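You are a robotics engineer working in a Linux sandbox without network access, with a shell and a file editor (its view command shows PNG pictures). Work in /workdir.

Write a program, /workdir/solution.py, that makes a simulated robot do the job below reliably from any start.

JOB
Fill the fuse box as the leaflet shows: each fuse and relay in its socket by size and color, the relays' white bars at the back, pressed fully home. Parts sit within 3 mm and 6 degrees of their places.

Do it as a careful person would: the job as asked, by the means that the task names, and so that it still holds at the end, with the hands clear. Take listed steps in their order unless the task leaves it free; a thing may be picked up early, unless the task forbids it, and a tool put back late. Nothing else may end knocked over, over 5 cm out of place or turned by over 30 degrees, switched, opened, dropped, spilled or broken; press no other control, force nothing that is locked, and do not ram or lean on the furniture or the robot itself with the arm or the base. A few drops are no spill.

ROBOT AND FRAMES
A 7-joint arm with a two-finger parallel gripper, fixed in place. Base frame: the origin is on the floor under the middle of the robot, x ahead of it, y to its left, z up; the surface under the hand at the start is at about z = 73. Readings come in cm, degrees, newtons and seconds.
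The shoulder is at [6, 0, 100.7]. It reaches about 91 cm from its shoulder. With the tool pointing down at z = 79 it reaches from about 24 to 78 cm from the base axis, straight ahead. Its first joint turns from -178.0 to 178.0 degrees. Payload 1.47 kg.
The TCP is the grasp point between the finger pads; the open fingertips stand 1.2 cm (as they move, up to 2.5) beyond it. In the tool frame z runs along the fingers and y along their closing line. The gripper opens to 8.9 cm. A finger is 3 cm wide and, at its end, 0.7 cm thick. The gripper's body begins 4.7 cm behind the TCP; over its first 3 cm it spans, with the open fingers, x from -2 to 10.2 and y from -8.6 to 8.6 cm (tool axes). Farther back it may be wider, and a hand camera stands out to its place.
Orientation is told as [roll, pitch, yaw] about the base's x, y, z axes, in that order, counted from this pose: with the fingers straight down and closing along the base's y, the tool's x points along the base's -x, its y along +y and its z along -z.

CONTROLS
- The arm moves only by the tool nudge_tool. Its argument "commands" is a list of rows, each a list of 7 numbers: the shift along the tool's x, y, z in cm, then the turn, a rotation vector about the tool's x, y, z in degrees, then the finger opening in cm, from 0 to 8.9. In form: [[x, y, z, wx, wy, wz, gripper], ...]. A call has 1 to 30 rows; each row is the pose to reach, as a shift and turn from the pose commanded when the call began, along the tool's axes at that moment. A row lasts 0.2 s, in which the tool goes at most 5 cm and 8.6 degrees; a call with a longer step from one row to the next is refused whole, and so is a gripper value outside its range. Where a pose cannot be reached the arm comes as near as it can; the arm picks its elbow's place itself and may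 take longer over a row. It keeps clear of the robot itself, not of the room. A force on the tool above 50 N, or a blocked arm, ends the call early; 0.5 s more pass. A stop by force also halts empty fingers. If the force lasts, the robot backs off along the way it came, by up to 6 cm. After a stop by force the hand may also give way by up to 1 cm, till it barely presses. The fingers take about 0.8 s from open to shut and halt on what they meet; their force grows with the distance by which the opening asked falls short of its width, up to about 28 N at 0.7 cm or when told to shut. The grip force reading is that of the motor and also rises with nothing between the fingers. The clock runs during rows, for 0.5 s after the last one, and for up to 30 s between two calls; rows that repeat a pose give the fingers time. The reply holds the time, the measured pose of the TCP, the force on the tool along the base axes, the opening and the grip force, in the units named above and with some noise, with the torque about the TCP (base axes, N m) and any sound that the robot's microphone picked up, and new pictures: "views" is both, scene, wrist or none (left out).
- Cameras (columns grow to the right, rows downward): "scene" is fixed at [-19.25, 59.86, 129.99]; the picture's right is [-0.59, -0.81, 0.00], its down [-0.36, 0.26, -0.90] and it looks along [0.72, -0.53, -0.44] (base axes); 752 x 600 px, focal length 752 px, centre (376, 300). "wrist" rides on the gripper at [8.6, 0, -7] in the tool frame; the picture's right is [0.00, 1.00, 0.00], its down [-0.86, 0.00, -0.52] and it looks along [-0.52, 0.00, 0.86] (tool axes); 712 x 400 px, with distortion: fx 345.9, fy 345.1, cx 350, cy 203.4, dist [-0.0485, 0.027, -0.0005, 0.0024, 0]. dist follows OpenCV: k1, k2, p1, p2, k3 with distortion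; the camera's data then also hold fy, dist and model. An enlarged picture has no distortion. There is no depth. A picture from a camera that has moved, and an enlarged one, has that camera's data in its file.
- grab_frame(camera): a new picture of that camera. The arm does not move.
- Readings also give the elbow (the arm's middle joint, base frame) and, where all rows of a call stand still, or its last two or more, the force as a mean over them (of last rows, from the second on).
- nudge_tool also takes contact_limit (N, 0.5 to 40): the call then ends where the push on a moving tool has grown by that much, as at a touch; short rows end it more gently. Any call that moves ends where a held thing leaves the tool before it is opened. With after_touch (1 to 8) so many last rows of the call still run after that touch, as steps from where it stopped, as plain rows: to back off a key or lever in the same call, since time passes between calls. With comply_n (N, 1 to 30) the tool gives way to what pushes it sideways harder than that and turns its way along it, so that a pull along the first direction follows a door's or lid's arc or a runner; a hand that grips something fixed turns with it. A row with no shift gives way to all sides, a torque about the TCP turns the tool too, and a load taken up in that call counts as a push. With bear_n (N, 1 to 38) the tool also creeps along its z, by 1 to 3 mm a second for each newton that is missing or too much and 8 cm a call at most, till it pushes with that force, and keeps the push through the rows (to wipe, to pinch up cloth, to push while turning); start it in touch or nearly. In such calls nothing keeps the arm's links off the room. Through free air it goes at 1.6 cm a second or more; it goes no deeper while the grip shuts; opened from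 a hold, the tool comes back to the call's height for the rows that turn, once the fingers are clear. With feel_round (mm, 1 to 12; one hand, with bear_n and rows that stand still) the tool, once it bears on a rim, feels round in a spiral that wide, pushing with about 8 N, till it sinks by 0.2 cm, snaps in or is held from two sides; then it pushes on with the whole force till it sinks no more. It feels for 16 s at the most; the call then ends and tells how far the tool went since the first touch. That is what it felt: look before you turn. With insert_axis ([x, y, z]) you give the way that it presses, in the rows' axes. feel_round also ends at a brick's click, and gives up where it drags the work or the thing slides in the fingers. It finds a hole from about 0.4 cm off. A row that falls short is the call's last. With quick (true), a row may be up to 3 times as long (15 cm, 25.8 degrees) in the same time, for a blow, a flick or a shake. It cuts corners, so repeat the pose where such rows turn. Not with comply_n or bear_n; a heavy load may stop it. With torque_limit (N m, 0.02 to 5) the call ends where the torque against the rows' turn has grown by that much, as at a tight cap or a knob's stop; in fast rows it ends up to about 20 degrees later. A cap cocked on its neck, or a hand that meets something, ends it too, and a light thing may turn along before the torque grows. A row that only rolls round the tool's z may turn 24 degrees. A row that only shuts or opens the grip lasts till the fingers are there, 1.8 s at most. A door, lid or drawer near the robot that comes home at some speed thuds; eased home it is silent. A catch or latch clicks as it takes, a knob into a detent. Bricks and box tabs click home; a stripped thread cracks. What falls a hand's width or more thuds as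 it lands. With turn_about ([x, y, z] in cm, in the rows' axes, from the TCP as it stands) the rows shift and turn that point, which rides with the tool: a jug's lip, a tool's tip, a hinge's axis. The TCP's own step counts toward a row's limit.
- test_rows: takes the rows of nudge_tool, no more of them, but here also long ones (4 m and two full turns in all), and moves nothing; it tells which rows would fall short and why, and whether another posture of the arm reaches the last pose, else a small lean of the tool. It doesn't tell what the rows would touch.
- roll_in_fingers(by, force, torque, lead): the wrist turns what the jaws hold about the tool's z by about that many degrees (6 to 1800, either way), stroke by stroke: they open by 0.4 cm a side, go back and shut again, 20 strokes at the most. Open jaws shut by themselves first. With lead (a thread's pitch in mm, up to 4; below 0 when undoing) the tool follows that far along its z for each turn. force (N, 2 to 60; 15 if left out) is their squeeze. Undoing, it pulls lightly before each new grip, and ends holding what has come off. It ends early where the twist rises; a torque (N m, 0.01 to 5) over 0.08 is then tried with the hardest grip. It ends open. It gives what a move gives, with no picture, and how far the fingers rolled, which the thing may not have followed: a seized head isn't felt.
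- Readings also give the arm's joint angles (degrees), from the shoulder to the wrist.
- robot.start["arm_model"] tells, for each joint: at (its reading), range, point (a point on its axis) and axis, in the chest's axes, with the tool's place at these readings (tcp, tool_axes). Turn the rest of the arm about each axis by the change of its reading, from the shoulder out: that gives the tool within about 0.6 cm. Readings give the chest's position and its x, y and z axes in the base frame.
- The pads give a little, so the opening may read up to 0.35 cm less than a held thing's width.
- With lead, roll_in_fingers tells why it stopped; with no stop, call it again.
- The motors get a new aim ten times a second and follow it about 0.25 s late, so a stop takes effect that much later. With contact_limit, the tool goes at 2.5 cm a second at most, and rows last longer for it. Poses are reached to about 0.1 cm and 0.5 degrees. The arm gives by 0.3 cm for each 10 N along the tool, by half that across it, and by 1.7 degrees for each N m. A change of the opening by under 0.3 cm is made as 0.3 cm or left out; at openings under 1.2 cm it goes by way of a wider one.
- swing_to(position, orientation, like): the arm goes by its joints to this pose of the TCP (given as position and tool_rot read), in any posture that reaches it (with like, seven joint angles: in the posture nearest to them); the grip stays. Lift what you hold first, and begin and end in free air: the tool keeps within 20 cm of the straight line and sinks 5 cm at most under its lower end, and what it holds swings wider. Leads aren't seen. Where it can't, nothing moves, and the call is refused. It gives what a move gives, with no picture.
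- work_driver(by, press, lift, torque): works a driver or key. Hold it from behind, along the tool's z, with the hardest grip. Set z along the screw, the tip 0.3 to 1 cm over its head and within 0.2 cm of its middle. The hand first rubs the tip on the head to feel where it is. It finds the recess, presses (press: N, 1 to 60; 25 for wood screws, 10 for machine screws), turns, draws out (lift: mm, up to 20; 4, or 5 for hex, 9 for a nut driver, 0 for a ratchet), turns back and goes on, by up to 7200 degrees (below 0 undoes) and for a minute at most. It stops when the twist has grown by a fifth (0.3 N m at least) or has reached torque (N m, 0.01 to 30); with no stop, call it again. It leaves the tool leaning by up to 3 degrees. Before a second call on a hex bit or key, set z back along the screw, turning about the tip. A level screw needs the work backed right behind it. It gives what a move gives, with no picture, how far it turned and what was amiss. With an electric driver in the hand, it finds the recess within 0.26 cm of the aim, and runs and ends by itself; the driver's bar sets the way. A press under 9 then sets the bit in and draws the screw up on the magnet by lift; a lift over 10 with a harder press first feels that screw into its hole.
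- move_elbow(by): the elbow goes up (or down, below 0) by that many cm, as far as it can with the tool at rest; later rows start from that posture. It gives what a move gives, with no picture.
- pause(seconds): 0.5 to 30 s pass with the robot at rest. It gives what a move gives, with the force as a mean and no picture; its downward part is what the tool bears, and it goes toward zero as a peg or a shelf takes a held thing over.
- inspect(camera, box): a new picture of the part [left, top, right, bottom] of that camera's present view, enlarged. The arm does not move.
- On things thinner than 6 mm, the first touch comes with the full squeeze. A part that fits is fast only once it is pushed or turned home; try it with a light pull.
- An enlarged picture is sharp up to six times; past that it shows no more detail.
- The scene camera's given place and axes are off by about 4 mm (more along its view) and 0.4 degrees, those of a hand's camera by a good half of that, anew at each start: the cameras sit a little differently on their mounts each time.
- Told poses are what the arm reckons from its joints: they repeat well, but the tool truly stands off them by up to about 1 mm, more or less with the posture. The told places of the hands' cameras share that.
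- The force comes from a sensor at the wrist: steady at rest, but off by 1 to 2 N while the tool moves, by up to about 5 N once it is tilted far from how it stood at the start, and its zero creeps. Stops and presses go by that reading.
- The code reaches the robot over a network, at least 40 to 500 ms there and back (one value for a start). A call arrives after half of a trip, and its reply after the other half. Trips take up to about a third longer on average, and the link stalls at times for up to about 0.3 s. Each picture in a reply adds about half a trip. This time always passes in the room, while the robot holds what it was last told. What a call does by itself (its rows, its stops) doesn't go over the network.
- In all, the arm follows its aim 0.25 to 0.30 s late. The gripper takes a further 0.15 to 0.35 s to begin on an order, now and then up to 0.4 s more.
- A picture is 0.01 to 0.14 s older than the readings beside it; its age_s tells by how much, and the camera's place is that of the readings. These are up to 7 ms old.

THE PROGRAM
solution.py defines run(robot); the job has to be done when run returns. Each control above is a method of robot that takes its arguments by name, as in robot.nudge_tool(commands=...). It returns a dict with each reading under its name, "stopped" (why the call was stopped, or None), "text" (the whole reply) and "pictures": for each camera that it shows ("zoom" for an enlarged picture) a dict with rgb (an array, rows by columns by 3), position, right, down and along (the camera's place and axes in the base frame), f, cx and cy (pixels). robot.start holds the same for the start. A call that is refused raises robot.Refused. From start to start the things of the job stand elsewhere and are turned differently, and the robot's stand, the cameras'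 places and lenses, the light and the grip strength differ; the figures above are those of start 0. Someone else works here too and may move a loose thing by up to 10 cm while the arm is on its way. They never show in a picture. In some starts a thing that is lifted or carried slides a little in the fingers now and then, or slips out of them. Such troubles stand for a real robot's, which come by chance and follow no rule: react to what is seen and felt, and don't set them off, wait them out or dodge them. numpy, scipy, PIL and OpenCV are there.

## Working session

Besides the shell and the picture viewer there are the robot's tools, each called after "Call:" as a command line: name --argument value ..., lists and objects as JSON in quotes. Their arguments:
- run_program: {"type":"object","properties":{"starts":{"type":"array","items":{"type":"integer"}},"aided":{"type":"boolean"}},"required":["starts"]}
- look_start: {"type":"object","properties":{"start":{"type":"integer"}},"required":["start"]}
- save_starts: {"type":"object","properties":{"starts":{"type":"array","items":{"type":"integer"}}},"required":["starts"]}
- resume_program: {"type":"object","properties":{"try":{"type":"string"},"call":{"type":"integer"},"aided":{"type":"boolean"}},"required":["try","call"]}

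Start 0 reads:
clock: 0.0
position: [38.19, 8.69, 107.68]
tool_rot: [0.0, -0.1, 0.0]
wrist_force: [0.0, 0.0, 0.0]
torque: [0.0, 0.0, 0.0]
finger_gap: 8.87
finger_force: 0.0
joint angles: [65.4, -37.3, -35.5, 124.5, -20.7, 87.5, -143.2]
elbow: [2.82, -14.31, 126.61]
chest position: [-0.0, -0.01, 100.71]
chest axes: [[1.0, -0.0004, 0.0], [0.0004, 1.0, 0.0], [0.0, 0.0, 1.0]]
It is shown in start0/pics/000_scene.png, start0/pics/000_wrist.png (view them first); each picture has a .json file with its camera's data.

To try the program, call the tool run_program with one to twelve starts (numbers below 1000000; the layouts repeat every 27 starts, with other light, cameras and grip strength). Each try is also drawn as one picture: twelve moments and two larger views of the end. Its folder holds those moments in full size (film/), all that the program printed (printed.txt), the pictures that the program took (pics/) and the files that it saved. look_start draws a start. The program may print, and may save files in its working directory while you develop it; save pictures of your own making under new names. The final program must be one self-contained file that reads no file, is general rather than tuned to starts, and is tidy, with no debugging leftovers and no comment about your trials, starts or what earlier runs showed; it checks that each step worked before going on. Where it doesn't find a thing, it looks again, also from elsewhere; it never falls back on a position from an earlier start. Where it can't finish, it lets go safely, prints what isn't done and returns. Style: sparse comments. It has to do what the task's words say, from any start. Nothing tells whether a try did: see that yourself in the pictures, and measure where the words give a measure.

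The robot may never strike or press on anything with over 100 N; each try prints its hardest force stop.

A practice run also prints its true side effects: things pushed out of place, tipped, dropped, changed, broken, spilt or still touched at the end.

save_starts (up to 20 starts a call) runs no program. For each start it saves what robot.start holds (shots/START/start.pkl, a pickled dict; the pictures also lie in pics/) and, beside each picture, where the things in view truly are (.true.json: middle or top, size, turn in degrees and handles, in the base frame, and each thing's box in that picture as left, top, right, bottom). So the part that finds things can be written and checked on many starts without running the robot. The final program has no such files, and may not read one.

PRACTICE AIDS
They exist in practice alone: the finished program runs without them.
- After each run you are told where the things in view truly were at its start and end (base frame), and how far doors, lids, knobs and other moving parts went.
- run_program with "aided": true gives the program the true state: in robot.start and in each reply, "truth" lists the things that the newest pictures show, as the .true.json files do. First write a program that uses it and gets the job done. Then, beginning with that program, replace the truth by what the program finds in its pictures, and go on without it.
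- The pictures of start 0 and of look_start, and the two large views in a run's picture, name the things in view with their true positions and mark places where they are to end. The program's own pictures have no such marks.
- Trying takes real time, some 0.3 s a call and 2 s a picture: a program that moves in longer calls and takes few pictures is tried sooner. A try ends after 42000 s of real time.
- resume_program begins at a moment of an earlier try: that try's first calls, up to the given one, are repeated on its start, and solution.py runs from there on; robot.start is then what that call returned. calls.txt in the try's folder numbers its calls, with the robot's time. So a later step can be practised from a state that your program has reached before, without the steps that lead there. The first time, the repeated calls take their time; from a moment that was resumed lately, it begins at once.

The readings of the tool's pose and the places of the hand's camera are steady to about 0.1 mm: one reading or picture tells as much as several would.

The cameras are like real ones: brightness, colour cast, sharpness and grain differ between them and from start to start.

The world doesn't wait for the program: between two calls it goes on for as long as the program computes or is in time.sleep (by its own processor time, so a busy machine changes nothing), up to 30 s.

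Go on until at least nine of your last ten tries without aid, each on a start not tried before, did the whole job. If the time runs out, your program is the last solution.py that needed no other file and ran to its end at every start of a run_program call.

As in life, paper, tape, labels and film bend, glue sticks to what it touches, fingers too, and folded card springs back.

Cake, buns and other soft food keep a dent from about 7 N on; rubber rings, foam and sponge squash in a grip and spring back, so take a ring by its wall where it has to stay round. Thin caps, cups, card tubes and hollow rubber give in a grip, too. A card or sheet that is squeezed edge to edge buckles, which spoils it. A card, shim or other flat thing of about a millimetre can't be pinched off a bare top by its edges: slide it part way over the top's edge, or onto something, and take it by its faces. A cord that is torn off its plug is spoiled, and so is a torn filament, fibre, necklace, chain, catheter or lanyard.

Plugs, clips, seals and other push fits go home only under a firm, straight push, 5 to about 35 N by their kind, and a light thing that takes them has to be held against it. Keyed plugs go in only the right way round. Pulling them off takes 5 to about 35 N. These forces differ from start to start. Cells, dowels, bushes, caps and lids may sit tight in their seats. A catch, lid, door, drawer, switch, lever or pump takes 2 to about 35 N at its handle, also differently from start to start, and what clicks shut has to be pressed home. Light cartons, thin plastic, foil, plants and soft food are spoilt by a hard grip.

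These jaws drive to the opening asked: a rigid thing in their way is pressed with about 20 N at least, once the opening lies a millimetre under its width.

```bash
cd /workdir; ls -laR . | head -50; cat start0/pics/*.json; nproc; python3 -c "import cv2,scipy,numpy;print(cv2.__version__,scipy.__version__,numpy.__version__)"
```

```text
.:
total 16
drwxr-xr-x  4 agent agent 4096 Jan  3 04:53 .
drwxr-xr-x 22 root  root  4096 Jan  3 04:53 ..
drwxr-xr-x  2 agent agent 4096 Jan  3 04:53 pics
drwxr-xr-x  3 agent agent 4096 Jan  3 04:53 start0

./pics:
total 8
drwxr-xr-x 2 agent agent 4096 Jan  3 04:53 .
drwxr-xr-x 4 agent agent 4096 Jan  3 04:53 ..

./start0:
total 12
drwxr-xr-x 3 agent agent 4096 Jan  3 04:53 .
drwxr-xr-x 4 agent agent 4096 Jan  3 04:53 ..
drwxr-xr-x 2 agent agent 4096 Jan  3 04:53 pics

./start0/pics:
total 1024
drwxr-xr-x 2 agent agent   4096 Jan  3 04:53 .
drwxr-xr-x 3 agent agent   4096 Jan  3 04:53 ..
-rw-r--r-- 1 agent agent    198 Jan  1  1970 000_scene.json
-rw-r--r-- 1 agent agent 649035 Jan  1  1970 000_scene.png
-rw-r--r-- 1 agent agent    270 Jan  1  1970 000_wrist.json
-rw-r--r-- 1 agent agent 379473 Jan  1  1970 000_wrist.png
{"position": [-19.25, 59.86, 129.99], "right": [-0.5917, -0.8062, 0.0], "down": [-0.3564, 0.2616, -0.8969], "along": [0.7231, -0.5307, -0.4421], "f": 751.9, "cx": 376.0, "cy": 300.0, "age_s": 0.083}{"position": [29.8, 8.61, 114.66], "right": [0.0004, 1.0, -0.0009], "down": [0.8558, 0.0002, 0.5173], "along": [0.5173, -0.0009, -0.8558], "f": 345.9, "cx": 350.0, "cy": 203.4, "fy": 345.1, "dist": [-0.0485, 0.027, -0.0005, 0.0024, 0], "model": "radial", "age_s": 0.096}2
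4.12.0 1.16.1 2.3.5
```

View /workdir/start0/pics/000_scene.png

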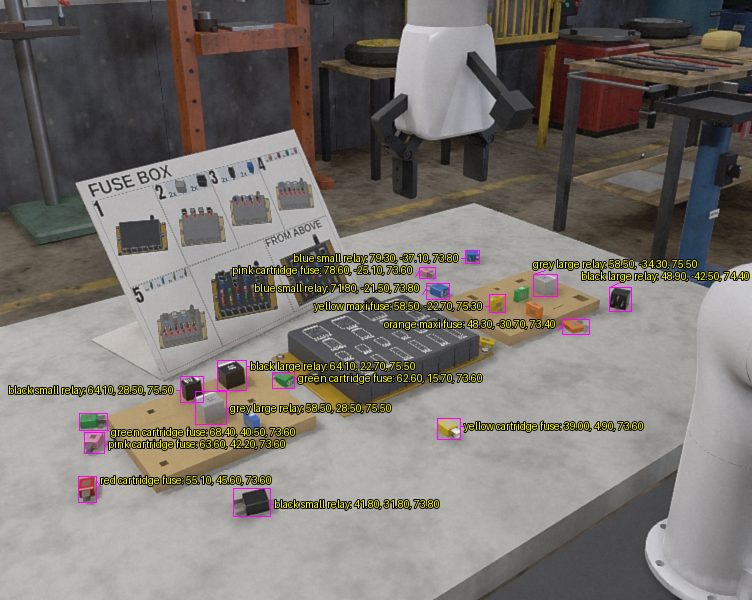

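View /workdir/start0/pics/000_wrist.png

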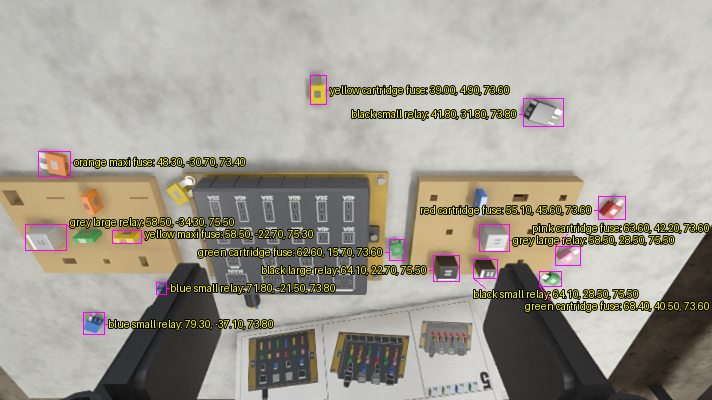

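Call:
save_starts --starts '[0,1,2,3,4,5,6,7,8,9,10,11,12,13]'

```text
shots/0: start.pkl, pics/000_scene.true.json, pics/000_wrist.true.json
shots/1: start.pkl, pics/000_scene.true.json, pics/000_wrist.true.json
shots/2: start.pkl, pics/000_scene.true.json, pics/000_wrist.true.json
shots/3: start.pkl, pics/000_scene.true.json, pics/000_wrist.true.json
shots/4: start.pkl, pics/000_scene.true.json, pics/000_wrist.true.json
shots/5: start.pkl, pics/000_scene.true.json, pics/000_wrist.true.json
shots/6: start.pkl, pics/000_scene.true.json, pics/000_wrist.true.json
shots/7: start.pkl, pics/000_scene.true.json, pics/000_wrist.true.json
shots/8: start.pkl, pics/000_scene.true.json, pics/000_wrist.true.json
shots/9: start.pkl, pics/000_scene.true.json, pics/000_wrist.true.json
shots/10: start.pkl, pics/000_scene.true.json, pics/000_wrist.true.json
shots/11: start.pkl, pics/000_scene.true.json, pics/000_wrist.true.json
shots/12: start.pkl, pics/000_scene.true.json, pics/000_wrist.true.json
shots/13: start.pkl, pics/000_scene.true.json, pics/000_wrist.true.json
```

Call:
look_start --start 1

```text
clock: 0.0
position: [41.58, -33.48, 104.52]
tool_rot: [0.0, 0.0, 0.0]
wrist_force: [0.0, 0.0, 0.0]
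torque: [0.0, 0.0, 0.0]
finger_gap: 8.88
finger_force: 0.0
joint angles: [-40.2, 1.8, -3.2, 102.0, 0.1, 76.3, 136.6]
elbow: [10.5, -4.2, 129.79]
chest position: [-0.01, 0.01, 100.71]
chest axes: [[1.0, 0.0, 0.0], [0.0, 1.0, 0.0], [0.0, 0.0, 1.0]]
pictures: runs/002_start1/pics/000_scene.png, runs/002_start1/pics/000_wrist.png
```

```bash
cd /workdir; cat shots/0/pics/000_scene.true.json; echo; cat shots/0/pics/000_wrist.true.json; echo; python3 -c "
import pickle
s=pickle.load(open('shots/0/start.pkl','rb'))
for k,v in s.items():
    if k!='pictures': print(k,repr(v))
for c,p in s['pictures'].items():
    print(c,{k:(v if k!='rgb' else v.shape) for k,v in p.items()})
"; ls -R shots/0; pip list 2>/dev/null; free -g
```

```text
{"time_s": 0.0, "things": [{"name": "black large relay", "centre": [48.9, -42.5, 74.4], "size": [2.8, 2.8, 3.7], "yaw": 113.0, "tilt": 90, "foot_top_z": [73.0, 75.8], "box": [609, 287, 631, 311]}, {"name": "grey large relay", "centre": [58.5, -34.3, 75.5], "size": [2.8, 2.8, 3.7], "yaw": 90.0, "tilt": 0, "foot_top_z": [73.7, 77.4], "box": [533, 274, 557, 296]}, {"name": "grey large relay", "centre": [58.5, 28.5, 75.5], "size": [2.8, 2.8, 3.7], "yaw": 180.0, "tilt": 0, "foot_top_z": [73.7, 77.4], "box": [195, 391, 226, 424]}, {"name": "black large relay", "centre": [64.1, 22.7, 75.5], "size": [2.8, 2.8, 3.7], "yaw": 180.0, "tilt": 0, "foot_top_z": [73.7, 77.4], "box": [217, 360, 246, 390]}, {"name": "blue small relay", "centre": [71.8, -21.5, 73.8], "size": [2.3, 1.6, 3.7], "yaw": -83.0, "tilt": 90, "foot_top_z": [73.0, 74.5], "box": [426, 283, 449, 299]}, {"name": "black small relay", "centre": [41.8, 31.8, 73.8], "size": [2.3, 1.6, 3.7], "yaw": -17.0, "tilt": 90, "foot_top_z": [73.0, 74.5], "box": [233, 488, 270, 516]}, {"name": "blue small relay",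 "centre": [79.3, -37.1, 73.8], "size": [2.3, 1.6, 3.7], "yaw": 56.0, "tilt": 90, "foot_top_z": [73.0, 74.5], "box": [465, 250, 479, 263]}, {"name": "black small relay", "centre": [64.1, 28.5, 75.5], "size": [2.3, 1.6, 3.7], "yaw": 90.0, "tilt": 0, "foot_top_z": [73.7, 77.4], "box": [180, 376, 203, 402]}, {"name": "pink cartridge fuse", "centre": [78.6, -25.1, 73.6], "size": [1.7, 1.3, 3.1], "yaw": 94.0, "tilt": 90, "foot_top_z": [73.0, 74.3], "box": [419, 267, 435, 278]}, {"name": "green cartridge fuse", "centre": [68.4, 40.5, 73.6], "size": [1.7, 1.3, 3.1], "yaw": 155.0, "tilt": 90, "foot_top_z": [73.0, 74.3], "box": [79, 413, 107, 430]}, {"name": "red cartridge fuse", "centre": [55.1, 45.6, 73.6], "size": [1.7, 1.3, 3.1], "yaw": 69.0, "tilt": 90, "foot_top_z": [73.0, 74.3], "box": [78, 476, 96, 502]}, {"name": "pink cartridge fuse", "centre": [63.6, 42.2, 73.6], "size": [1.7, 1.3, 3.1], "yaw": 50.0, "tilt": 90, "foot_top_z": [73.0, 74.3], "box": [84, 432, 104, 453]}, {"name": "yellow cartridge fuse", "centre": [39.0, 4.9, 73.6], "size": [1.7, 1.3, 3.1], "yaw": 91.0, "tilt": 90, "foot_top_z": [73.0, 74.3], "box": [437, 418, 460, 439]}, {"name": "green cartridge fuse", "centre": [62.6, 15.7, 73.6], "size": [1.7, 1.3, 3.1], "yaw": -74.0, "tilt": 90, "foot_top_z": [73.0, 74.3], "box": [272, 372, 294, 388]}, {"name": "orange maxi fuse", "centre": [48.3, -30.7, 73.4], "size": [2.9, 0.9, 3.4], "yaw": 165.0, "tilt": 90, "foot_top_z": [73.0, 73.9], "box": [562, 319, 589, 334]}, {"name": "yellow maxi fuse", "centre": [58.5, -22.7, 75.3], "size": [2.9, 0.9, 3.4], "yaw": -90.0, "tilt": 0, "foot_top_z": [73.6, 77.0], "box": [489, 294, 505, 312]}]}
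{"time_s": 0.0, "things": [{"name": "black large relay", "centre": [48.9, -42.5, 74.4], "size": [2.8, 2.8, 3.7], "yaw": 113.0, "tilt": 90, "foot_top_z": [73.0, 75.8]}, {"name": "grey large relay", "centre": [58.5, -34.3, 75.5], "size": [2.8, 2.8, 3.7], "yaw": 90.0, "tilt": 0, "foot_top_z": [73.7, 77.4], "box": [25, 224, 66, 250]}, {"name": "grey large relay", "centre": [58.5, 28.5, 75.5], "size": [2.8, 2.8, 3.7], "yaw": 180.0, "tilt": 0, "foot_top_z": [73.7, 77.4], "box": [479, 224, 509, 251]}, {"name": "black large relay", "centre": [64.1, 22.7, 75.5], "size": [2.8, 2.8, 3.7], "yaw": 180.0, "tilt": 0, "foot_top_z": [73.7, 77.4], "box": [433, 255, 459, 281]}, {"name": "blue small relay", "centre": [71.8, -21.5, 73.8], "size": [2.3, 1.6, 3.7], "yaw": -83.0, "tilt": 90, "foot_top_z": [73.0, 74.5], "box": [156, 282, 166, 294]}, {"name": "black small relay", "centre": [41.8, 31.8, 73.8], "size": [2.3, 1.6, 3.7], "yaw": -17.0, "tilt": 90, "foot_top_z": [73.0, 74.5], "box": [523, 98, 563, 126]}, {"name": "blue small relay", "centre": [79.3, -37.1, 73.8], "size": [2.3, 1.6, 3.7], "yaw": 56.0, "tilt": 90, "foot_top_z": [73.0, 74.5], "box": [83, 312, 104, 334]}, {"name": "black small relay", "centre": [64.1, 28.5, 75.5], "size": [2.3, 1.6, 3.7], "yaw": 90.0, "tilt": 0, "foot_top_z": [73.7, 77.4], "box": [473, 259, 497, 278]}, {"name": "pink cartridge fuse", "centre": [78.6, -25.1, 73.6], "size": [1.7, 1.3, 3.1], "yaw": 94.0, "tilt": 90, "foot_top_z": [73.0, 74.3]}, {"name": "green cartridge fuse", "centre": [68.4, 40.5, 73.6], "size": [1.7, 1.3, 3.1], "yaw": 155.0, "tilt": 90, "foot_top_z": [73.0, 74.3], "box": [539, 271, 561, 286]}, {"name": "red cartridge fuse", "centre": [55.1, 45.6, 73.6], "size": [1.7, 1.3, 3.1], "yaw": 69.0, "tilt": 90, "foot_top_z": [73.0, 74.3], "box": [598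, 196, 625, 219]}, {"name": "pink cartridge fuse", "centre": [63.6, 42.2, 73.6], "size": [1.7, 1.3, 3.1], "yaw": 50.0, "tilt": 90, "foot_top_z": [73.0, 74.3], "box": [555, 246, 580, 265]}, {"name": "yellow cartridge fuse", "centre": [39.0, 4.9, 73.6], "size": [1.7, 1.3, 3.1], "yaw": 91.0, "tilt": 90, "foot_top_z": [73.0, 74.3], "box": [310, 75, 326, 104]}, {"name": "green cartridge fuse", "centre": [62.6, 15.7, 73.6], "size": [1.7, 1.3, 3.1], "yaw": -74.0, "tilt": 90, "foot_top_z": [73.0, 74.3], "box": [389, 239, 404, 260]}, {"name": "orange maxi fuse", "centre": [48.3, -30.7, 73.4], "size": [2.9, 0.9, 3.4], "yaw": 165.0, "tilt": 90, "foot_top_z": [73.0, 73.9], "box": [38, 151, 70, 176]}, {"name": "yellow maxi fuse", "centre": [58.5, -22.7, 75.3], "size": [2.9, 0.9, 3.4], "yaw": -90.0, "tilt": 0, "foot_top_z": [73.6, 77.0], "box": [112, 230, 141, 243]}]}
stopped None
text 'clock: 0.0\nposition: [38.19, 8.69, 107.68]\ntool_rot: [0.0, -0.1, 0.0]\nwrist_force: [0.0, 0.0, 0.0]\ntorque: [0.0, 0.0, 0.0]\nfinger_gap: 8.87\nfinger_force: 0.0\njoint angles: [65.4, -37.3, -35.5, 124.5, -20.7, 87.5, -143.2]\nelbow: [2.82, -14.31, 126.61]\nchest position: [-0.0, -0.01, 100.71]\nchest axes: [[1.0, -0.0004, 0.0], [0.0004, 1.0, 0.0], [0.0, 0.0, 1.0]]'
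clock 0.0
position [38.19, 8.69, 107.68]
tool_rot [0.0, -0.1, 0.0]
wrist_force [0.0, 0.0, 0.0]
torque [0.0, 0.0, 0.0]
finger_gap 8.87
finger_force 0.0
joint angles [65.4, -37.3, -35.5, 124.5, -20.7, 87.5, -143.2]
elbow [2.82, -14.31, 126.61]
chest position [-0.0, -0.01, 100.71]
chest axes [[1.0, -0.0004, 0.0], [0.0004, 1.0, 0.0], [0.0, 0.0, 1.0]]
arm_model {'at': [65.43, -37.33, -35.48, 124.51, -20.68, 87.46, -143.16], 'range': [[-175.0, 175.0], [-116.0, 118.0], [-175.0, 175.0], [-3.0, 181.0], [-175.0, 175.0], [-95.0, 178.0], [-175.0, 175.0]], 'point': [[6.0, 0.0, 0.0], [6.0, 0.0, 0.0], [-1.39, -16.16, 23.3], [2.8, -14.33, 25.89], [32.08, 4.18, 31.64], [32.08, 4.18, 31.64], [38.17, 8.73, 21.95]], 'axis': [[0.0, 0.0, 1.0], [-0.9094, 0.4159, 0.0], [-0.2522, -0.5515, 0.7951], [-0.5486, 0.7584, 0.352], [0.7997, 0.5988, -0.0436], [-0.5994, 0.8004, -0.0009], [0.0011, -0.0003, -1.0]], 'slides': [False, False, False, False, False, False, False], 'tcp': [38.19, 8.73, 6.97], 'tool_axes': [[-1.0, 0.0003, -0.0011], [0.0003, 1.0, -0.0003], [0.0011, -0.0003, -1.0]]}
scene {'position': array([-19.25,  59.86, 129.99]), 'right': array([-0.5917, -0.8062,  0.    ]), 'down': array([-0.3564,  0.2616, -0.8969]), 'along': array([ 0.7231, -0.5307, -0.4421]), 'f': 751.9, 'cx': 376.0, 'cy': 300.0, 'age_s': 0.083, 'rgb': (600, 752, 3)}
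wrist {'position': array([ 29.8 ,   8.61, 114.66]), 'right': array([ 4.e-04,  1.e+00, -9.e-04]), 'down': array([8.558e-01, 2.000e-04, 5.173e-01]), 'along': array([ 0.5173, -0.0009, -0.8558]), 'f': 345.9, 'cx': 350.0, 'cy': 203.4, 'fy': 345.1, 'dist': array([-0.0485,  0.027 , -0.0005,  0.0024,  0.    ]), 'model': 'radial', 'age_s': 0.096, 'rgb': (400, 712, 3)}
shots/0:
pics
start.pkl

shots/0/pics:
000_scene.json
000_scene.png
000_scene.true.json
000_wrist.json
000_wrist.png
000_wrist.true.json
               total        used        free      shared  buff/cache   available
Mem:               3           0           3           0           0           3
Swap:              0           0           0
```

View /workdir/runs/002_start1/pics/000_scene.png

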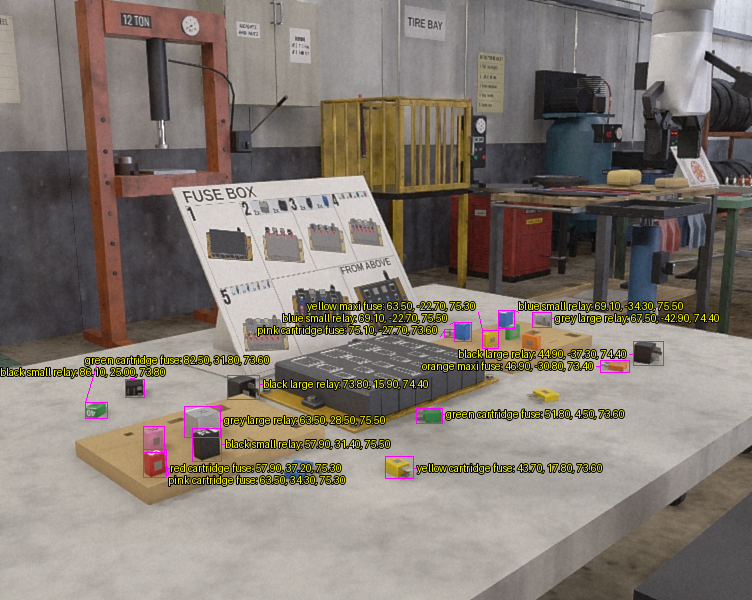

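View /workdir/runs/002_start1/pics/000_wrist.png

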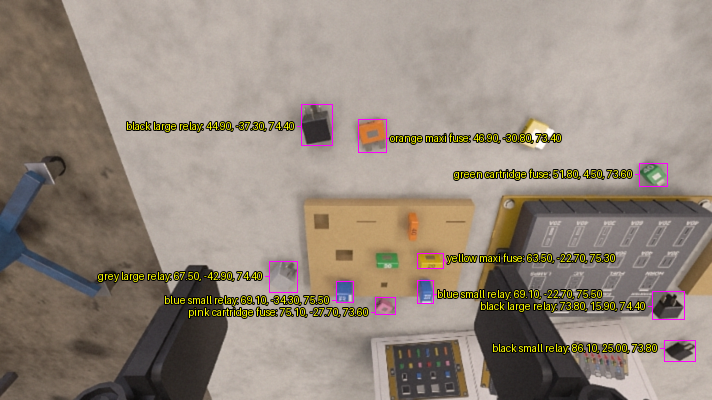

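Call:
save_starts --starts '[14,15,16,17,18,19,20,21,22,23,24,25,26]'

```text
shots/14: start.pkl, pics/000_scene.true.json, pics/000_wrist.true.json
shots/15: start.pkl, pics/000_scene.true.json, pics/000_wrist.true.json
shots/16: start.pkl, pics/000_scene.true.json, pics/000_wrist.true.json
shots/17: start.pkl, pics/000_scene.true.json, pics/000_wrist.true.json
shots/18: start.pkl, pics/000_scene.true.json, pics/000_wrist.true.json
shots/19: start.pkl, pics/000_scene.true.json, pics/000_wrist.true.json
shots/20: start.pkl, pics/000_scene.true.json, pics/000_wrist.true.json
shots/21: start.pkl, pics/000_scene.true.json, pics/000_wrist.true.json
shots/22: start.pkl, pics/000_scene.true.json, pics/000_wrist.true.json
shots/23: start.pkl, pics/000_scene.true.json, pics/000_wrist.true.json
shots/24: start.pkl, pics/000_scene.true.json, pics/000_wrist.true.json
shots/25: start.pkl, pics/000_scene.true.json, pics/000_wrist.true.json
shots/26: start.pkl, pics/000_scene.true.json, pics/000_wrist.true.json
```

```bash
cd /workdir; mkdir -p dev v; cat > dev/mont.py <<'E'
import sys,cv2,numpy as np
def mont(ims,cols,w=None):
    ims=[cv2.imread(i) if isinstance(i,str) else i for i in ims]
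    if w: ims=[cv2.resize(i,(w,int(i.shape[0]*w/i.shape[1])),interpolation=cv2.INTER_AREA) for i in ims]
    H=max(i.shape[0] for i in ims);W=max(i.shape[1] for i in ims)
    rows=(len(ims)+cols-1)//cols
    o=np.zeros((rows*H,cols*W,3),np.uint8)
    for k,i in enumerate(ims):
        o[k//cols*H:k//cols*H+i.shape[0],k%cols*W:k%cols*W+i.shape[1]]=i
    return o
if __name__=='__main__':
    cv2.imwrite(sys.argv[1],mont(sys.argv[4:],int(sys.argv[2]),int(sys.argv[3]) or None))
E
python3 dev/mont.py v/a.jpg 3 640 shots/{2,3,4,5,6,7,8,9,10}/pics/000_scene.png;python3 dev/mont.py v/b.jpg 3 640 shots/{2,3,4,5,6,7,8,9,10,11,12,13}/pics/000_wrist.png
```

```text
(no output)
```

View /workdir/v/a.jpg

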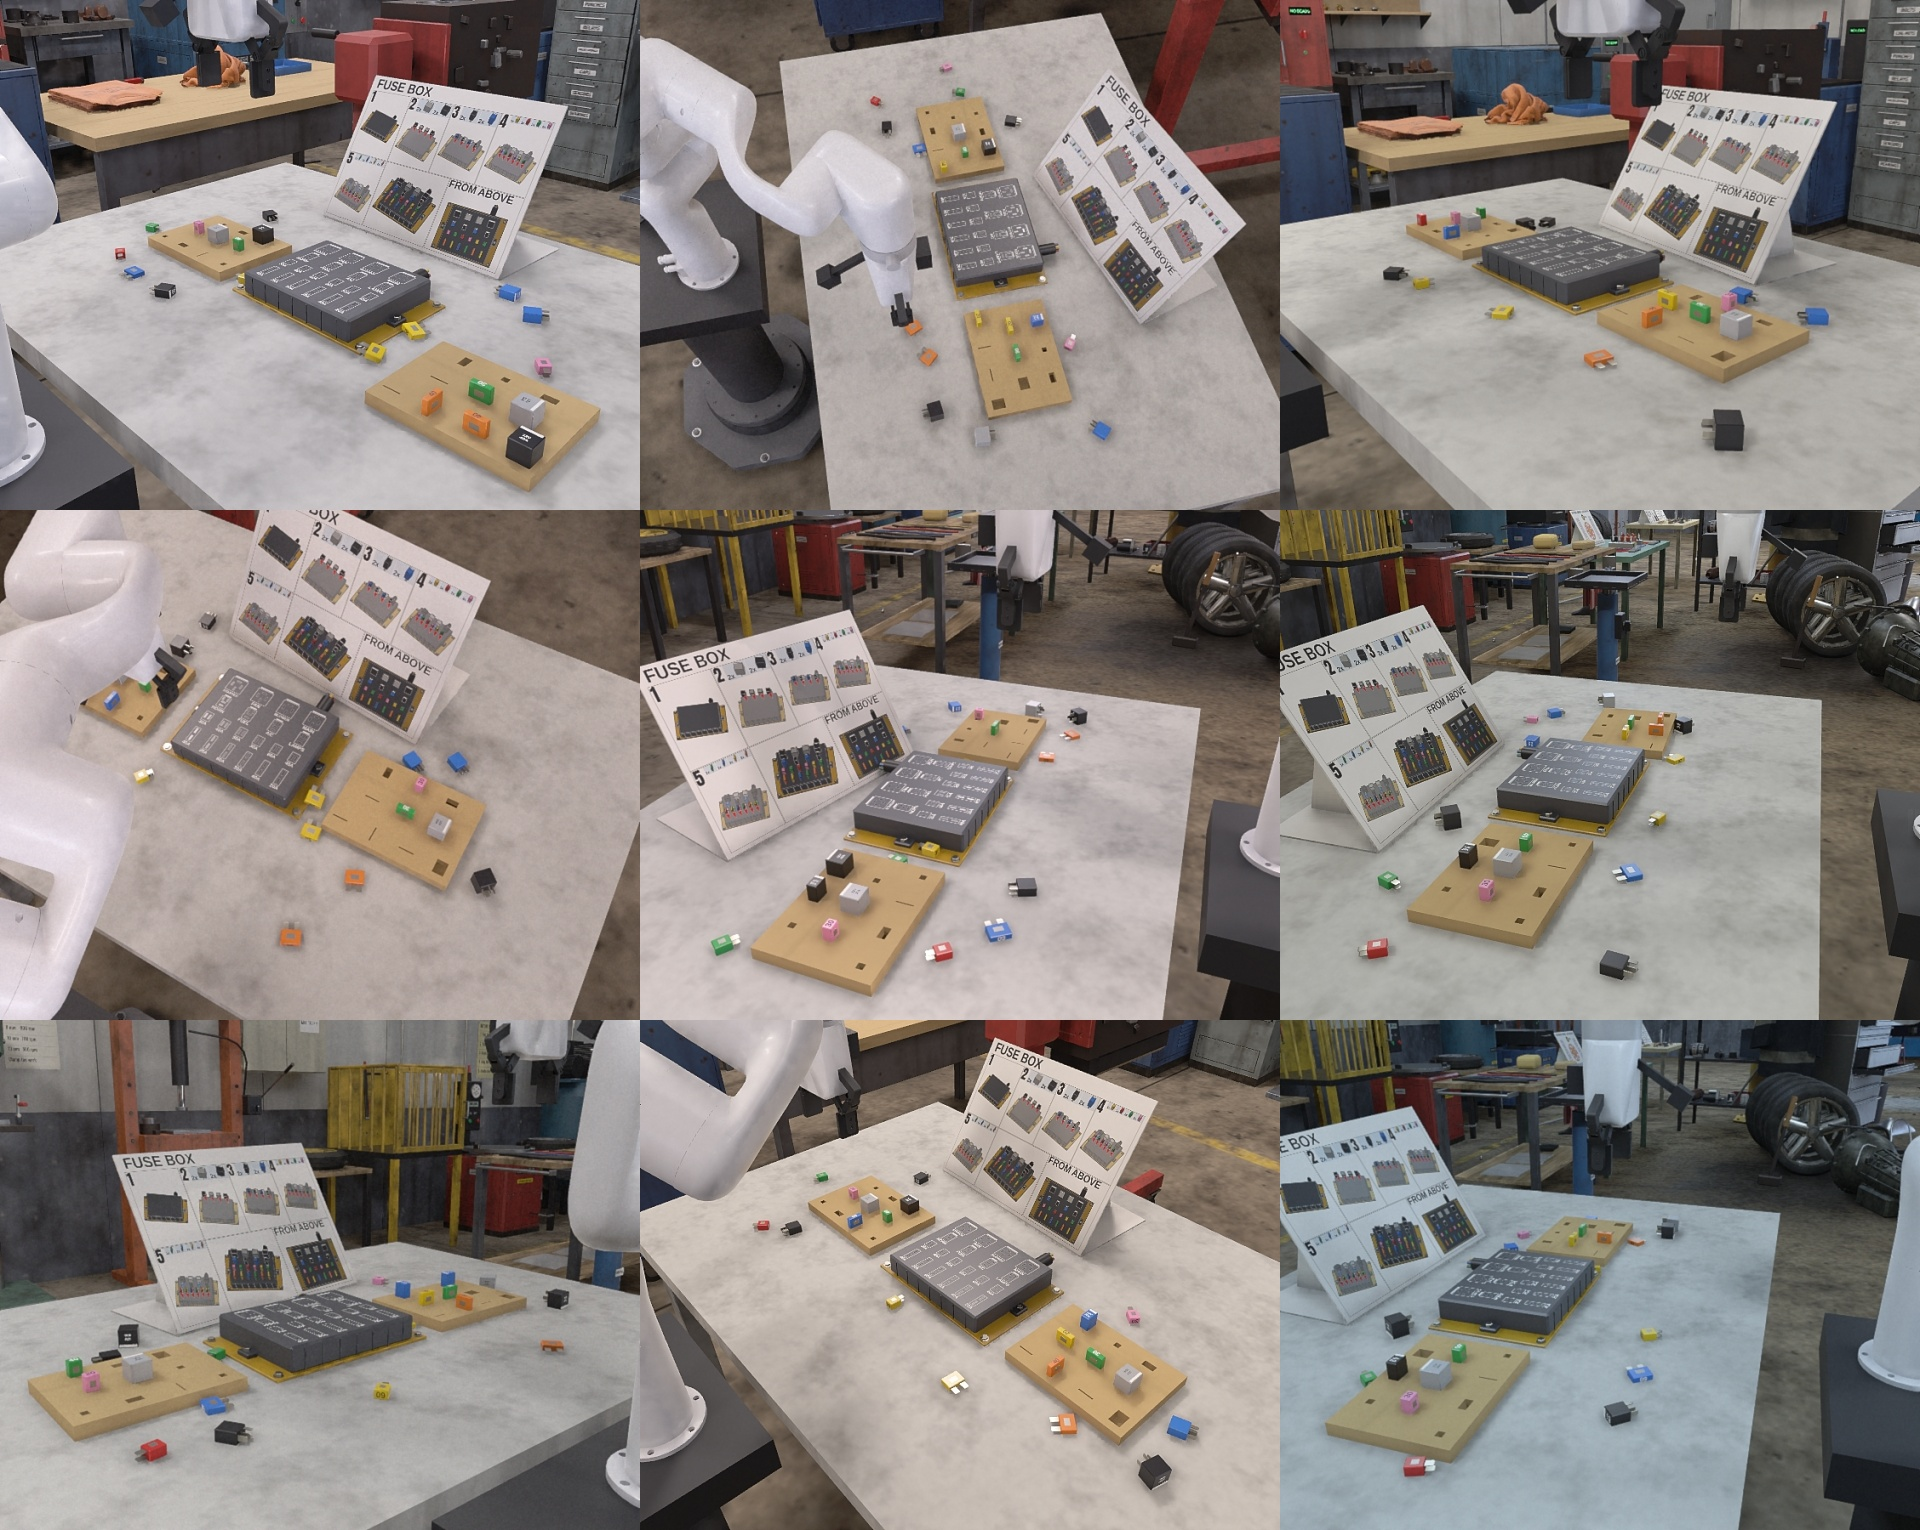

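View /workdir/v/b.jpg

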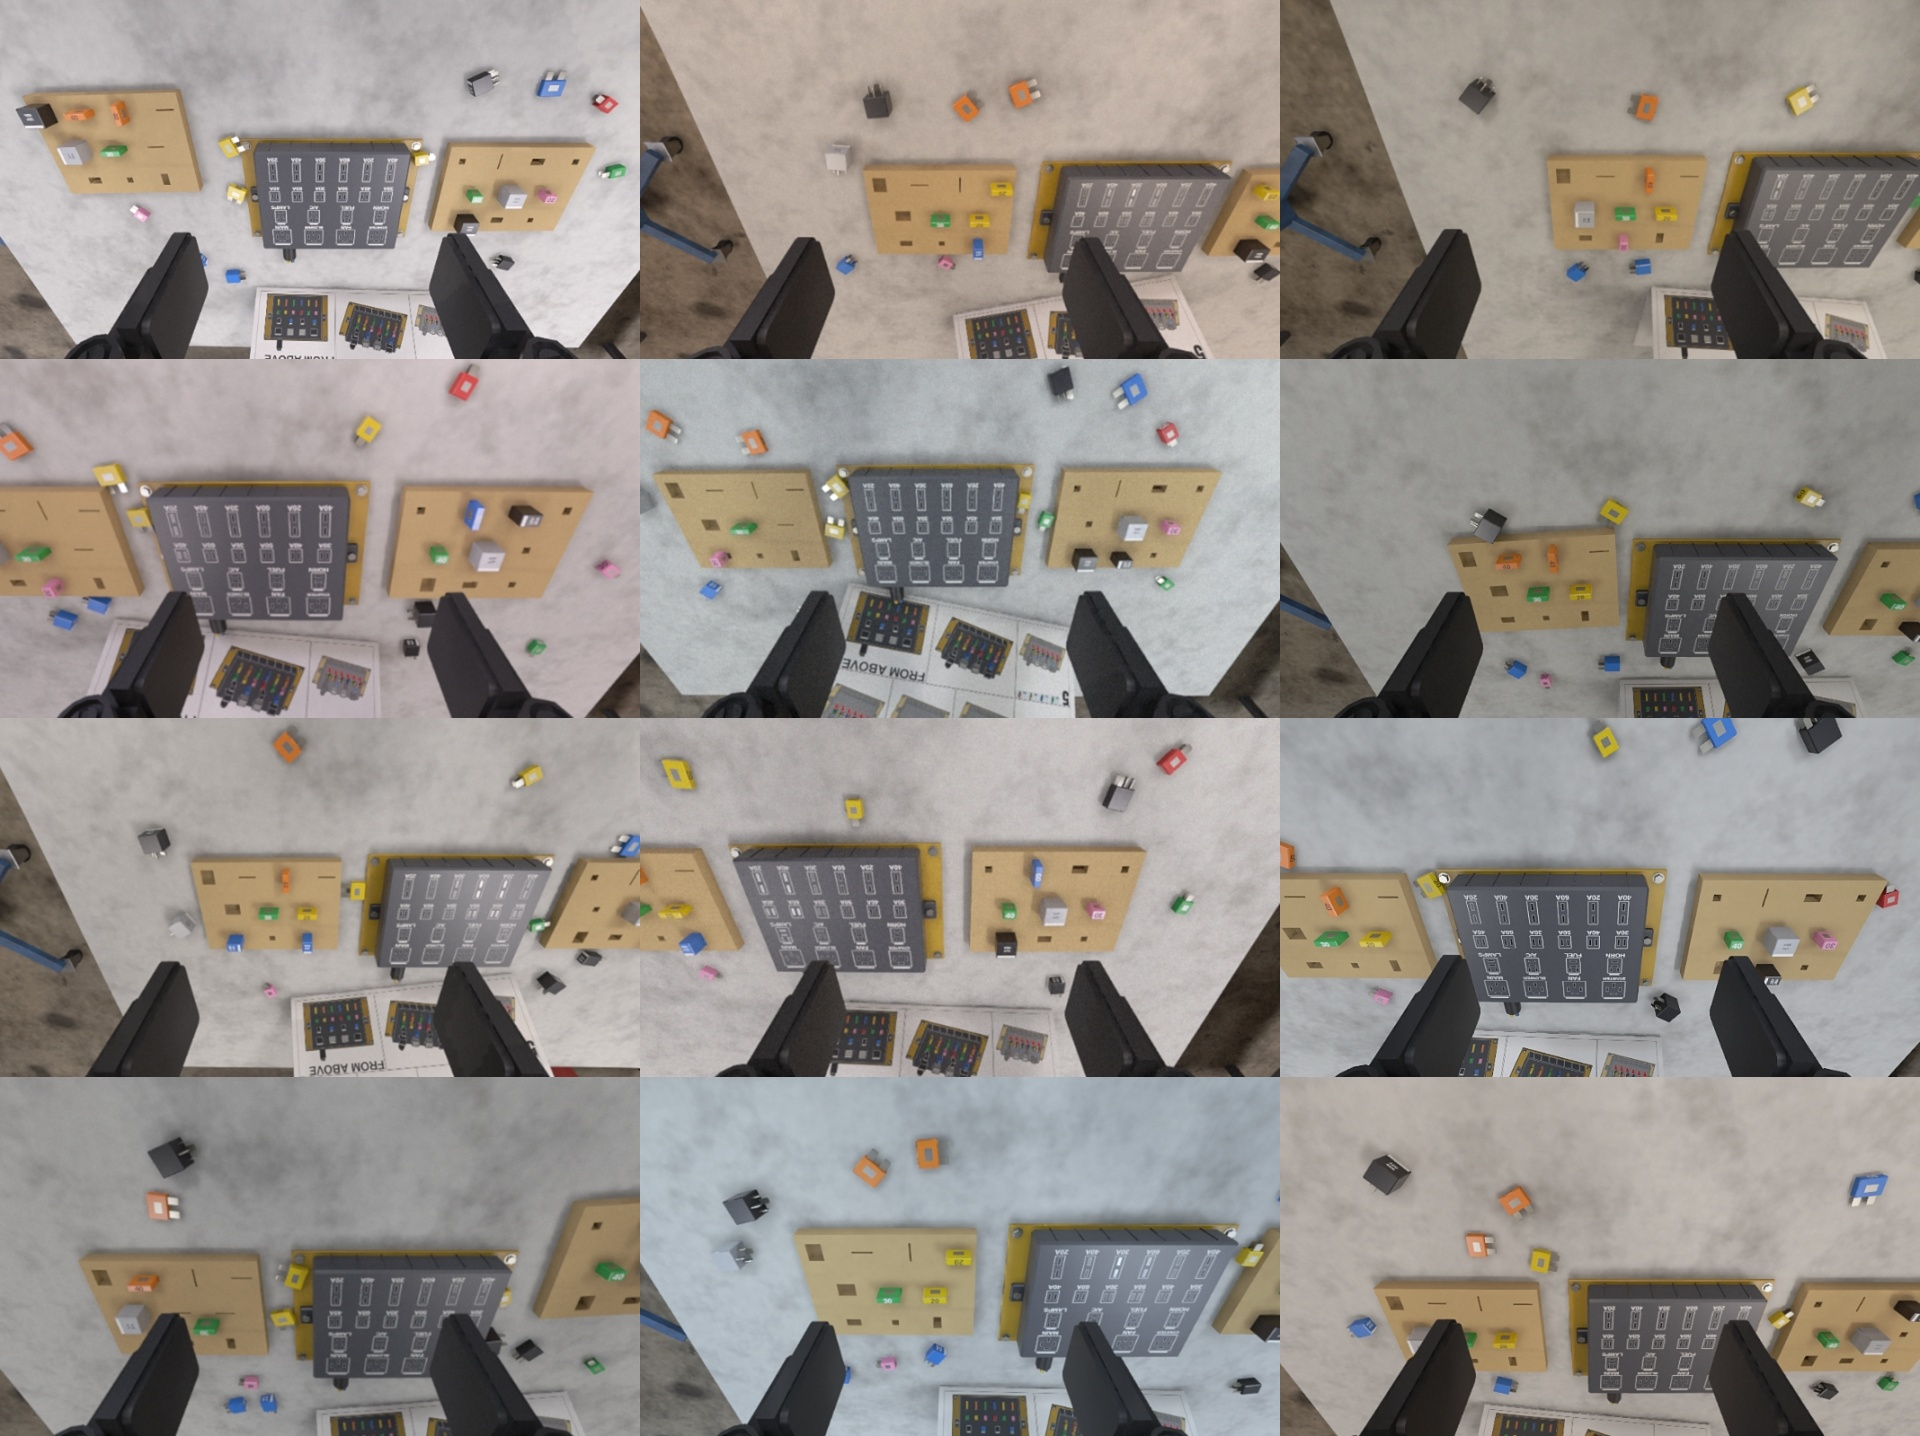

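```bash
cd /workdir; cat > dev/stat.py <<'E'
import json,pickle,numpy as np
for s in range(27):
    T={}
    for c in('scene','wrist'):
        for t in json.load(open(f'shots/{s}/pics/000_{c}.true.json'))['things']:
            T[(t['name'],tuple(t['centre']))]=t
    st=pickle.load(open(f'shots/{s}/start.pkl','rb'))
    z=min(t['foot_top_z'][0] for t in T.values())
    ly=[t for t in T.values() if t['tilt']>5]
    P=np.array([t['centre'] for t in T.values()])
    w=st['pictures']['wrist']
    print(s,st['position'],st['chest position'][2],'z',z,'n',len(T),len(ly),'x',P[:,0].min(),P[:,0].max(),'y',P[:,1].min(),P[:,1].max(),'r %.1f'%np.hypot(P[:,0]-6,P[:,1]).max(),w['f'],w['rgb'].shape[:2])
    for t in T.values():
        if t['tilt'] not in(0,90) or (t['tilt']==90 and t['foot_top_z'][0]>z+.05) or 'relay' not in t['name'] and 'fuse' not in t['name']: print('     ',t['name'],t['centre'],t['yaw'],t['tilt'],t['foot_top_z'])
E
mv dev/stat.py dev/stats1.py; python3 dev/stats1.py
cat > solution.py <<'E'
import numpy as np, pickle
from scipy.spatial.transform import Rotation as Rot
R0=np.diag([-1.,1,-1])
def run(robot):
    print(robot.start.keys())
    print(robot.start.get('truth'))
    out={}
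    r=robot.swing_to(position=[58,0,100],orientation=[0,-30,0]); print(r['text'])
    r=robot.grab_frame(camera='wrist'); print(r['text']); out['a']=r
    r=robot.inspect(camera='wrist',box=[156,0,556,300]); print(r['text']); out['b']=r
    print({k:(v if k!='rgb' else v.shape) for k,v in r['pictures']['zoom'].items()})
    r=robot.inspect(camera='scene',box=[70,120,210,260]); out['c']=r
    r=robot.swing_to(position=[55,0,92],orientation=[0,15,0]); print(r['text'])
    r=robot.grab_frame(camera='wrist'); out['d']=r
    r=robot.inspect(camera='wrist',box=[236,40,356,160]); out['e']=r
    print({k:(v if k!='rgb' else v.shape) for k,v in r['pictures']['zoom'].items()})
    r=robot.inspect(camera='wrist',box=[236,160,356,280]); out['f']=r
    r=robot.inspect(camera='wrist',box=[0,0,712,400]); out['g']=r
    print({k:(v if k!='rgb' else v.shape) for k,v in r['pictures']['zoom'].items()})
    print(r.get('truth'))
    r=robot.test_rows(commands=[[0,0,5,0,0,0,5],[-30,0,5,0,0,0,5],[-40,0,5,0,0,0,5]]); print(r)
    pickle.dump(out,open('out.pkl','wb'))
E
```

```text
0 [38.19, 8.69, 107.68] 100.71 z 73.0 n 16 11 x 39.0 79.3 y -42.5 45.6 r 82.2 345.9 (400, 712)
1 [41.58, -33.48, 104.52] 100.71 z 73.0 n 16 9 x 43.7 86.1 y -42.9 37.2 r 83.9 345.9 (400, 712)
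2 [40.22, -2.2, 109.11] 100.7 z 72.9 n 16 9 x 41.3 79.1 y -40.8 44.8 r 76.7 345.9 (400, 712)
      blue small relay [79.1, -18.0, 73.8] 4.0 90 [73.0, 74.5]
      black small relay [41.3, 20.5, 73.8] 27.0 90 [73.0, 74.5]
      blue small relay [75.4, -25.2, 73.8] -149.0 90 [73.0, 74.5]
      black small relay [75.1, 33.3, 73.8] 162.0 90 [73.0, 74.5]
      pink cartridge fuse [63.6, -33.1, 73.6] 133.0 90 [73.0, 74.3]
      green cartridge fuse [55.3, 44.8, 73.6] -163.0 90 [73.0, 74.3]
      red cartridge fuse [44.1, 38.0, 73.6] 151.0 90 [73.0, 74.3]
      yellow cartridge fuse [52.7, 14.1, 74.1] 12.0 90 [73.5, 74.8]
      yellow maxi fuse [59.9, -15.5, 73.7] -112.0 87 [72.9, 74.4]
3 [43.03, -31.58, 105.78] 100.69 z 73.0 n 16 10 x 45.6 77.7 y -50.4 45.3 r 85.4 345.9 (400, 712)
4 [39.84, -32.92, 104.76] 100.7 z 73.0 n 16 9 x 38.3 73.8 y -46.8 37.2 r 75.6 345.9 (400, 712)
      green cartridge fuse [57.6, 14.1, 74.1] 175.0 106 [73.0, 75.2]
5 [50.84, 2.45, 100.5] 100.7 z 73.0 n 16 11 x 38.2 83.7 y -49.2 42.9 r 86.8 345.9 (400, 712)
      yellow maxi fuse [59.9, -19.3, 73.8] -82.0 92 [73.0, 74.7]
6 [45.66, 7.83, 108.05] 100.71 z 73.0 n 16 11 x 40.0 77.5 y -39.3 43.8 r 78.0 345.9 (400, 712)
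      yellow cartridge fuse [55.4, 17.6, 74.1] -97.0 90 [73.5, 74.8]
7 [42.8, -18.68, 101.1] 100.69 z 73.0 n 16 10 x 45.3 84.9 y -42.4 45.3 r 83.6 345.9 (400, 712)
8 [40.93, -21.54, 108.61] 100.71 z 73.0 n 16 10 x 35.4 77.4 y -43.8 34.5 r 77.5 345.9 (400, 712)
9 [45.07, 10.62, 103.22] 100.7 z 73.0 n 16 9 x 39.9 75.3 y -49.8 42.7 r 74.5 345.9 (400, 712)
10 [47.82, 0.31, 99.62] 100.71 z 73.0 n 16 11 x 40.1 77.4 y -47.6 36.3 r 77.9 345.9 (400, 712)
11 [44.96, -10.95, 98.75] 100.69 z 73.0 n 16 10 x 43.4 85.3 y -34.3 41.0 r 83.1 345.9 (400, 712)
      black large relay [68.6, 13.5, 74.9] 92.0 90 [73.5, 76.3]
      yellow cartridge fuse [61.6, 13.3, 74.1] -73.0 90 [73.5, 74.8]
      yellow maxi fuse [65.7, -15.1, 73.7] -72.0 93 [73.0, 74.5]
12 [43.75, -15.26, 99.61] 100.66 z 73.0 n 16 11 x 40.1 79.5 y -42.6 51.7 r 80.7 345.9 (400, 712)
13 [45.11, -10.48, 100.25] 100.69 z 73.0 n 16 11 x 46.0 83.8 y -44.9 45.0 r 84.3 345.9 (400, 712)
14 [28.38, -39.43, 103.85] 100.7 z 73.0 n 16 9 x 46.8 80.8 y -47.2 35.7 r 84.9 345.9 (400, 712)
      yellow maxi fuse [65.5, -22.9, 73.9] 90.0 90 [73.5, 74.4]
15 [27.93, -42.75, 99.24] 100.69 z 73.0 n 16 11 x 40.1 79.3 y -48.4 43.5 r 80.0 345.9 (400, 712)
16 [29.99, -26.15, 100.97] 100.69 z 73.0 n 16 11 x 40.7 79.7 y -32.7 53.2 r 86.1 345.9 (400, 712)
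17 [45.4, 9.12, 102.23] 100.69 z 73.0 n 16 10 x 39.3 76.2 y -49.8 41.4 r 81.7 345.9 (400, 712)
18 [43.39, 1.18, 105.58] 100.7 z 73.0 n 16 10 x 49.0 90.0 y -42.0 47.1 r 85.8 345.9 (400, 712)
      black small relay [60.5, 28.2, 75.6] 0.0 1 [73.8, 77.5]
19 [46.58, -18.66, 102.17] 100.68 z 73.0 n 16 10 x 43.1 79.2 y -51.0 34.3 r 81.9 345.9 (400, 712)
      black large relay [67.7, 14.8, 74.8] 90.0 97 [73.0, 76.5]
20 [37.56, -11.96, 107.45] 100.71 z 73.0 n 16 9 x 31.7 72.0 y -15.1 64.3 r 87.3 345.9 (400, 712)
21 [44.9, -11.58, 101.05] 100.69 z 73.0 n 16 9 x 41.5 79.2 y -40.8 43.9 r 78.2 345.9 (400, 712)
22 [42.29, 32.6, 105.99] 100.68 z 73.0 n 16 9 x 42.4 86.0 y -40.4 43.4 r 85.3 345.9 (400, 712)
23 [20.96, -41.49, 107.62] 100.68 z 73.0 n 16 10 x 38.4 79.3 y -53.4 27.2 r 85.1 345.9 (400, 712)
24 [46.55, -26.03, 100.78] 100.71 z 73.0 n 16 10 x 45.7 80.8 y -47.1 37.7 r 82.8 345.9 (400, 712)
25 [47.01, 5.94, 105.88] 100.69 z 73.0 n 16 7 x 39.5 77.6 y -36.1 48.5 r 82.5 345.9 (400, 712)
26 [34.22, -25.17, 101.36] 100.71 z 73.0 n 16 12 x 35.8 79.9 y -54.3 29.3 r 80.7 345.9 (400, 712)
      black large relay [61.1, 9.2, 74.9] 84.0 101 [73.0, 76.8]
```

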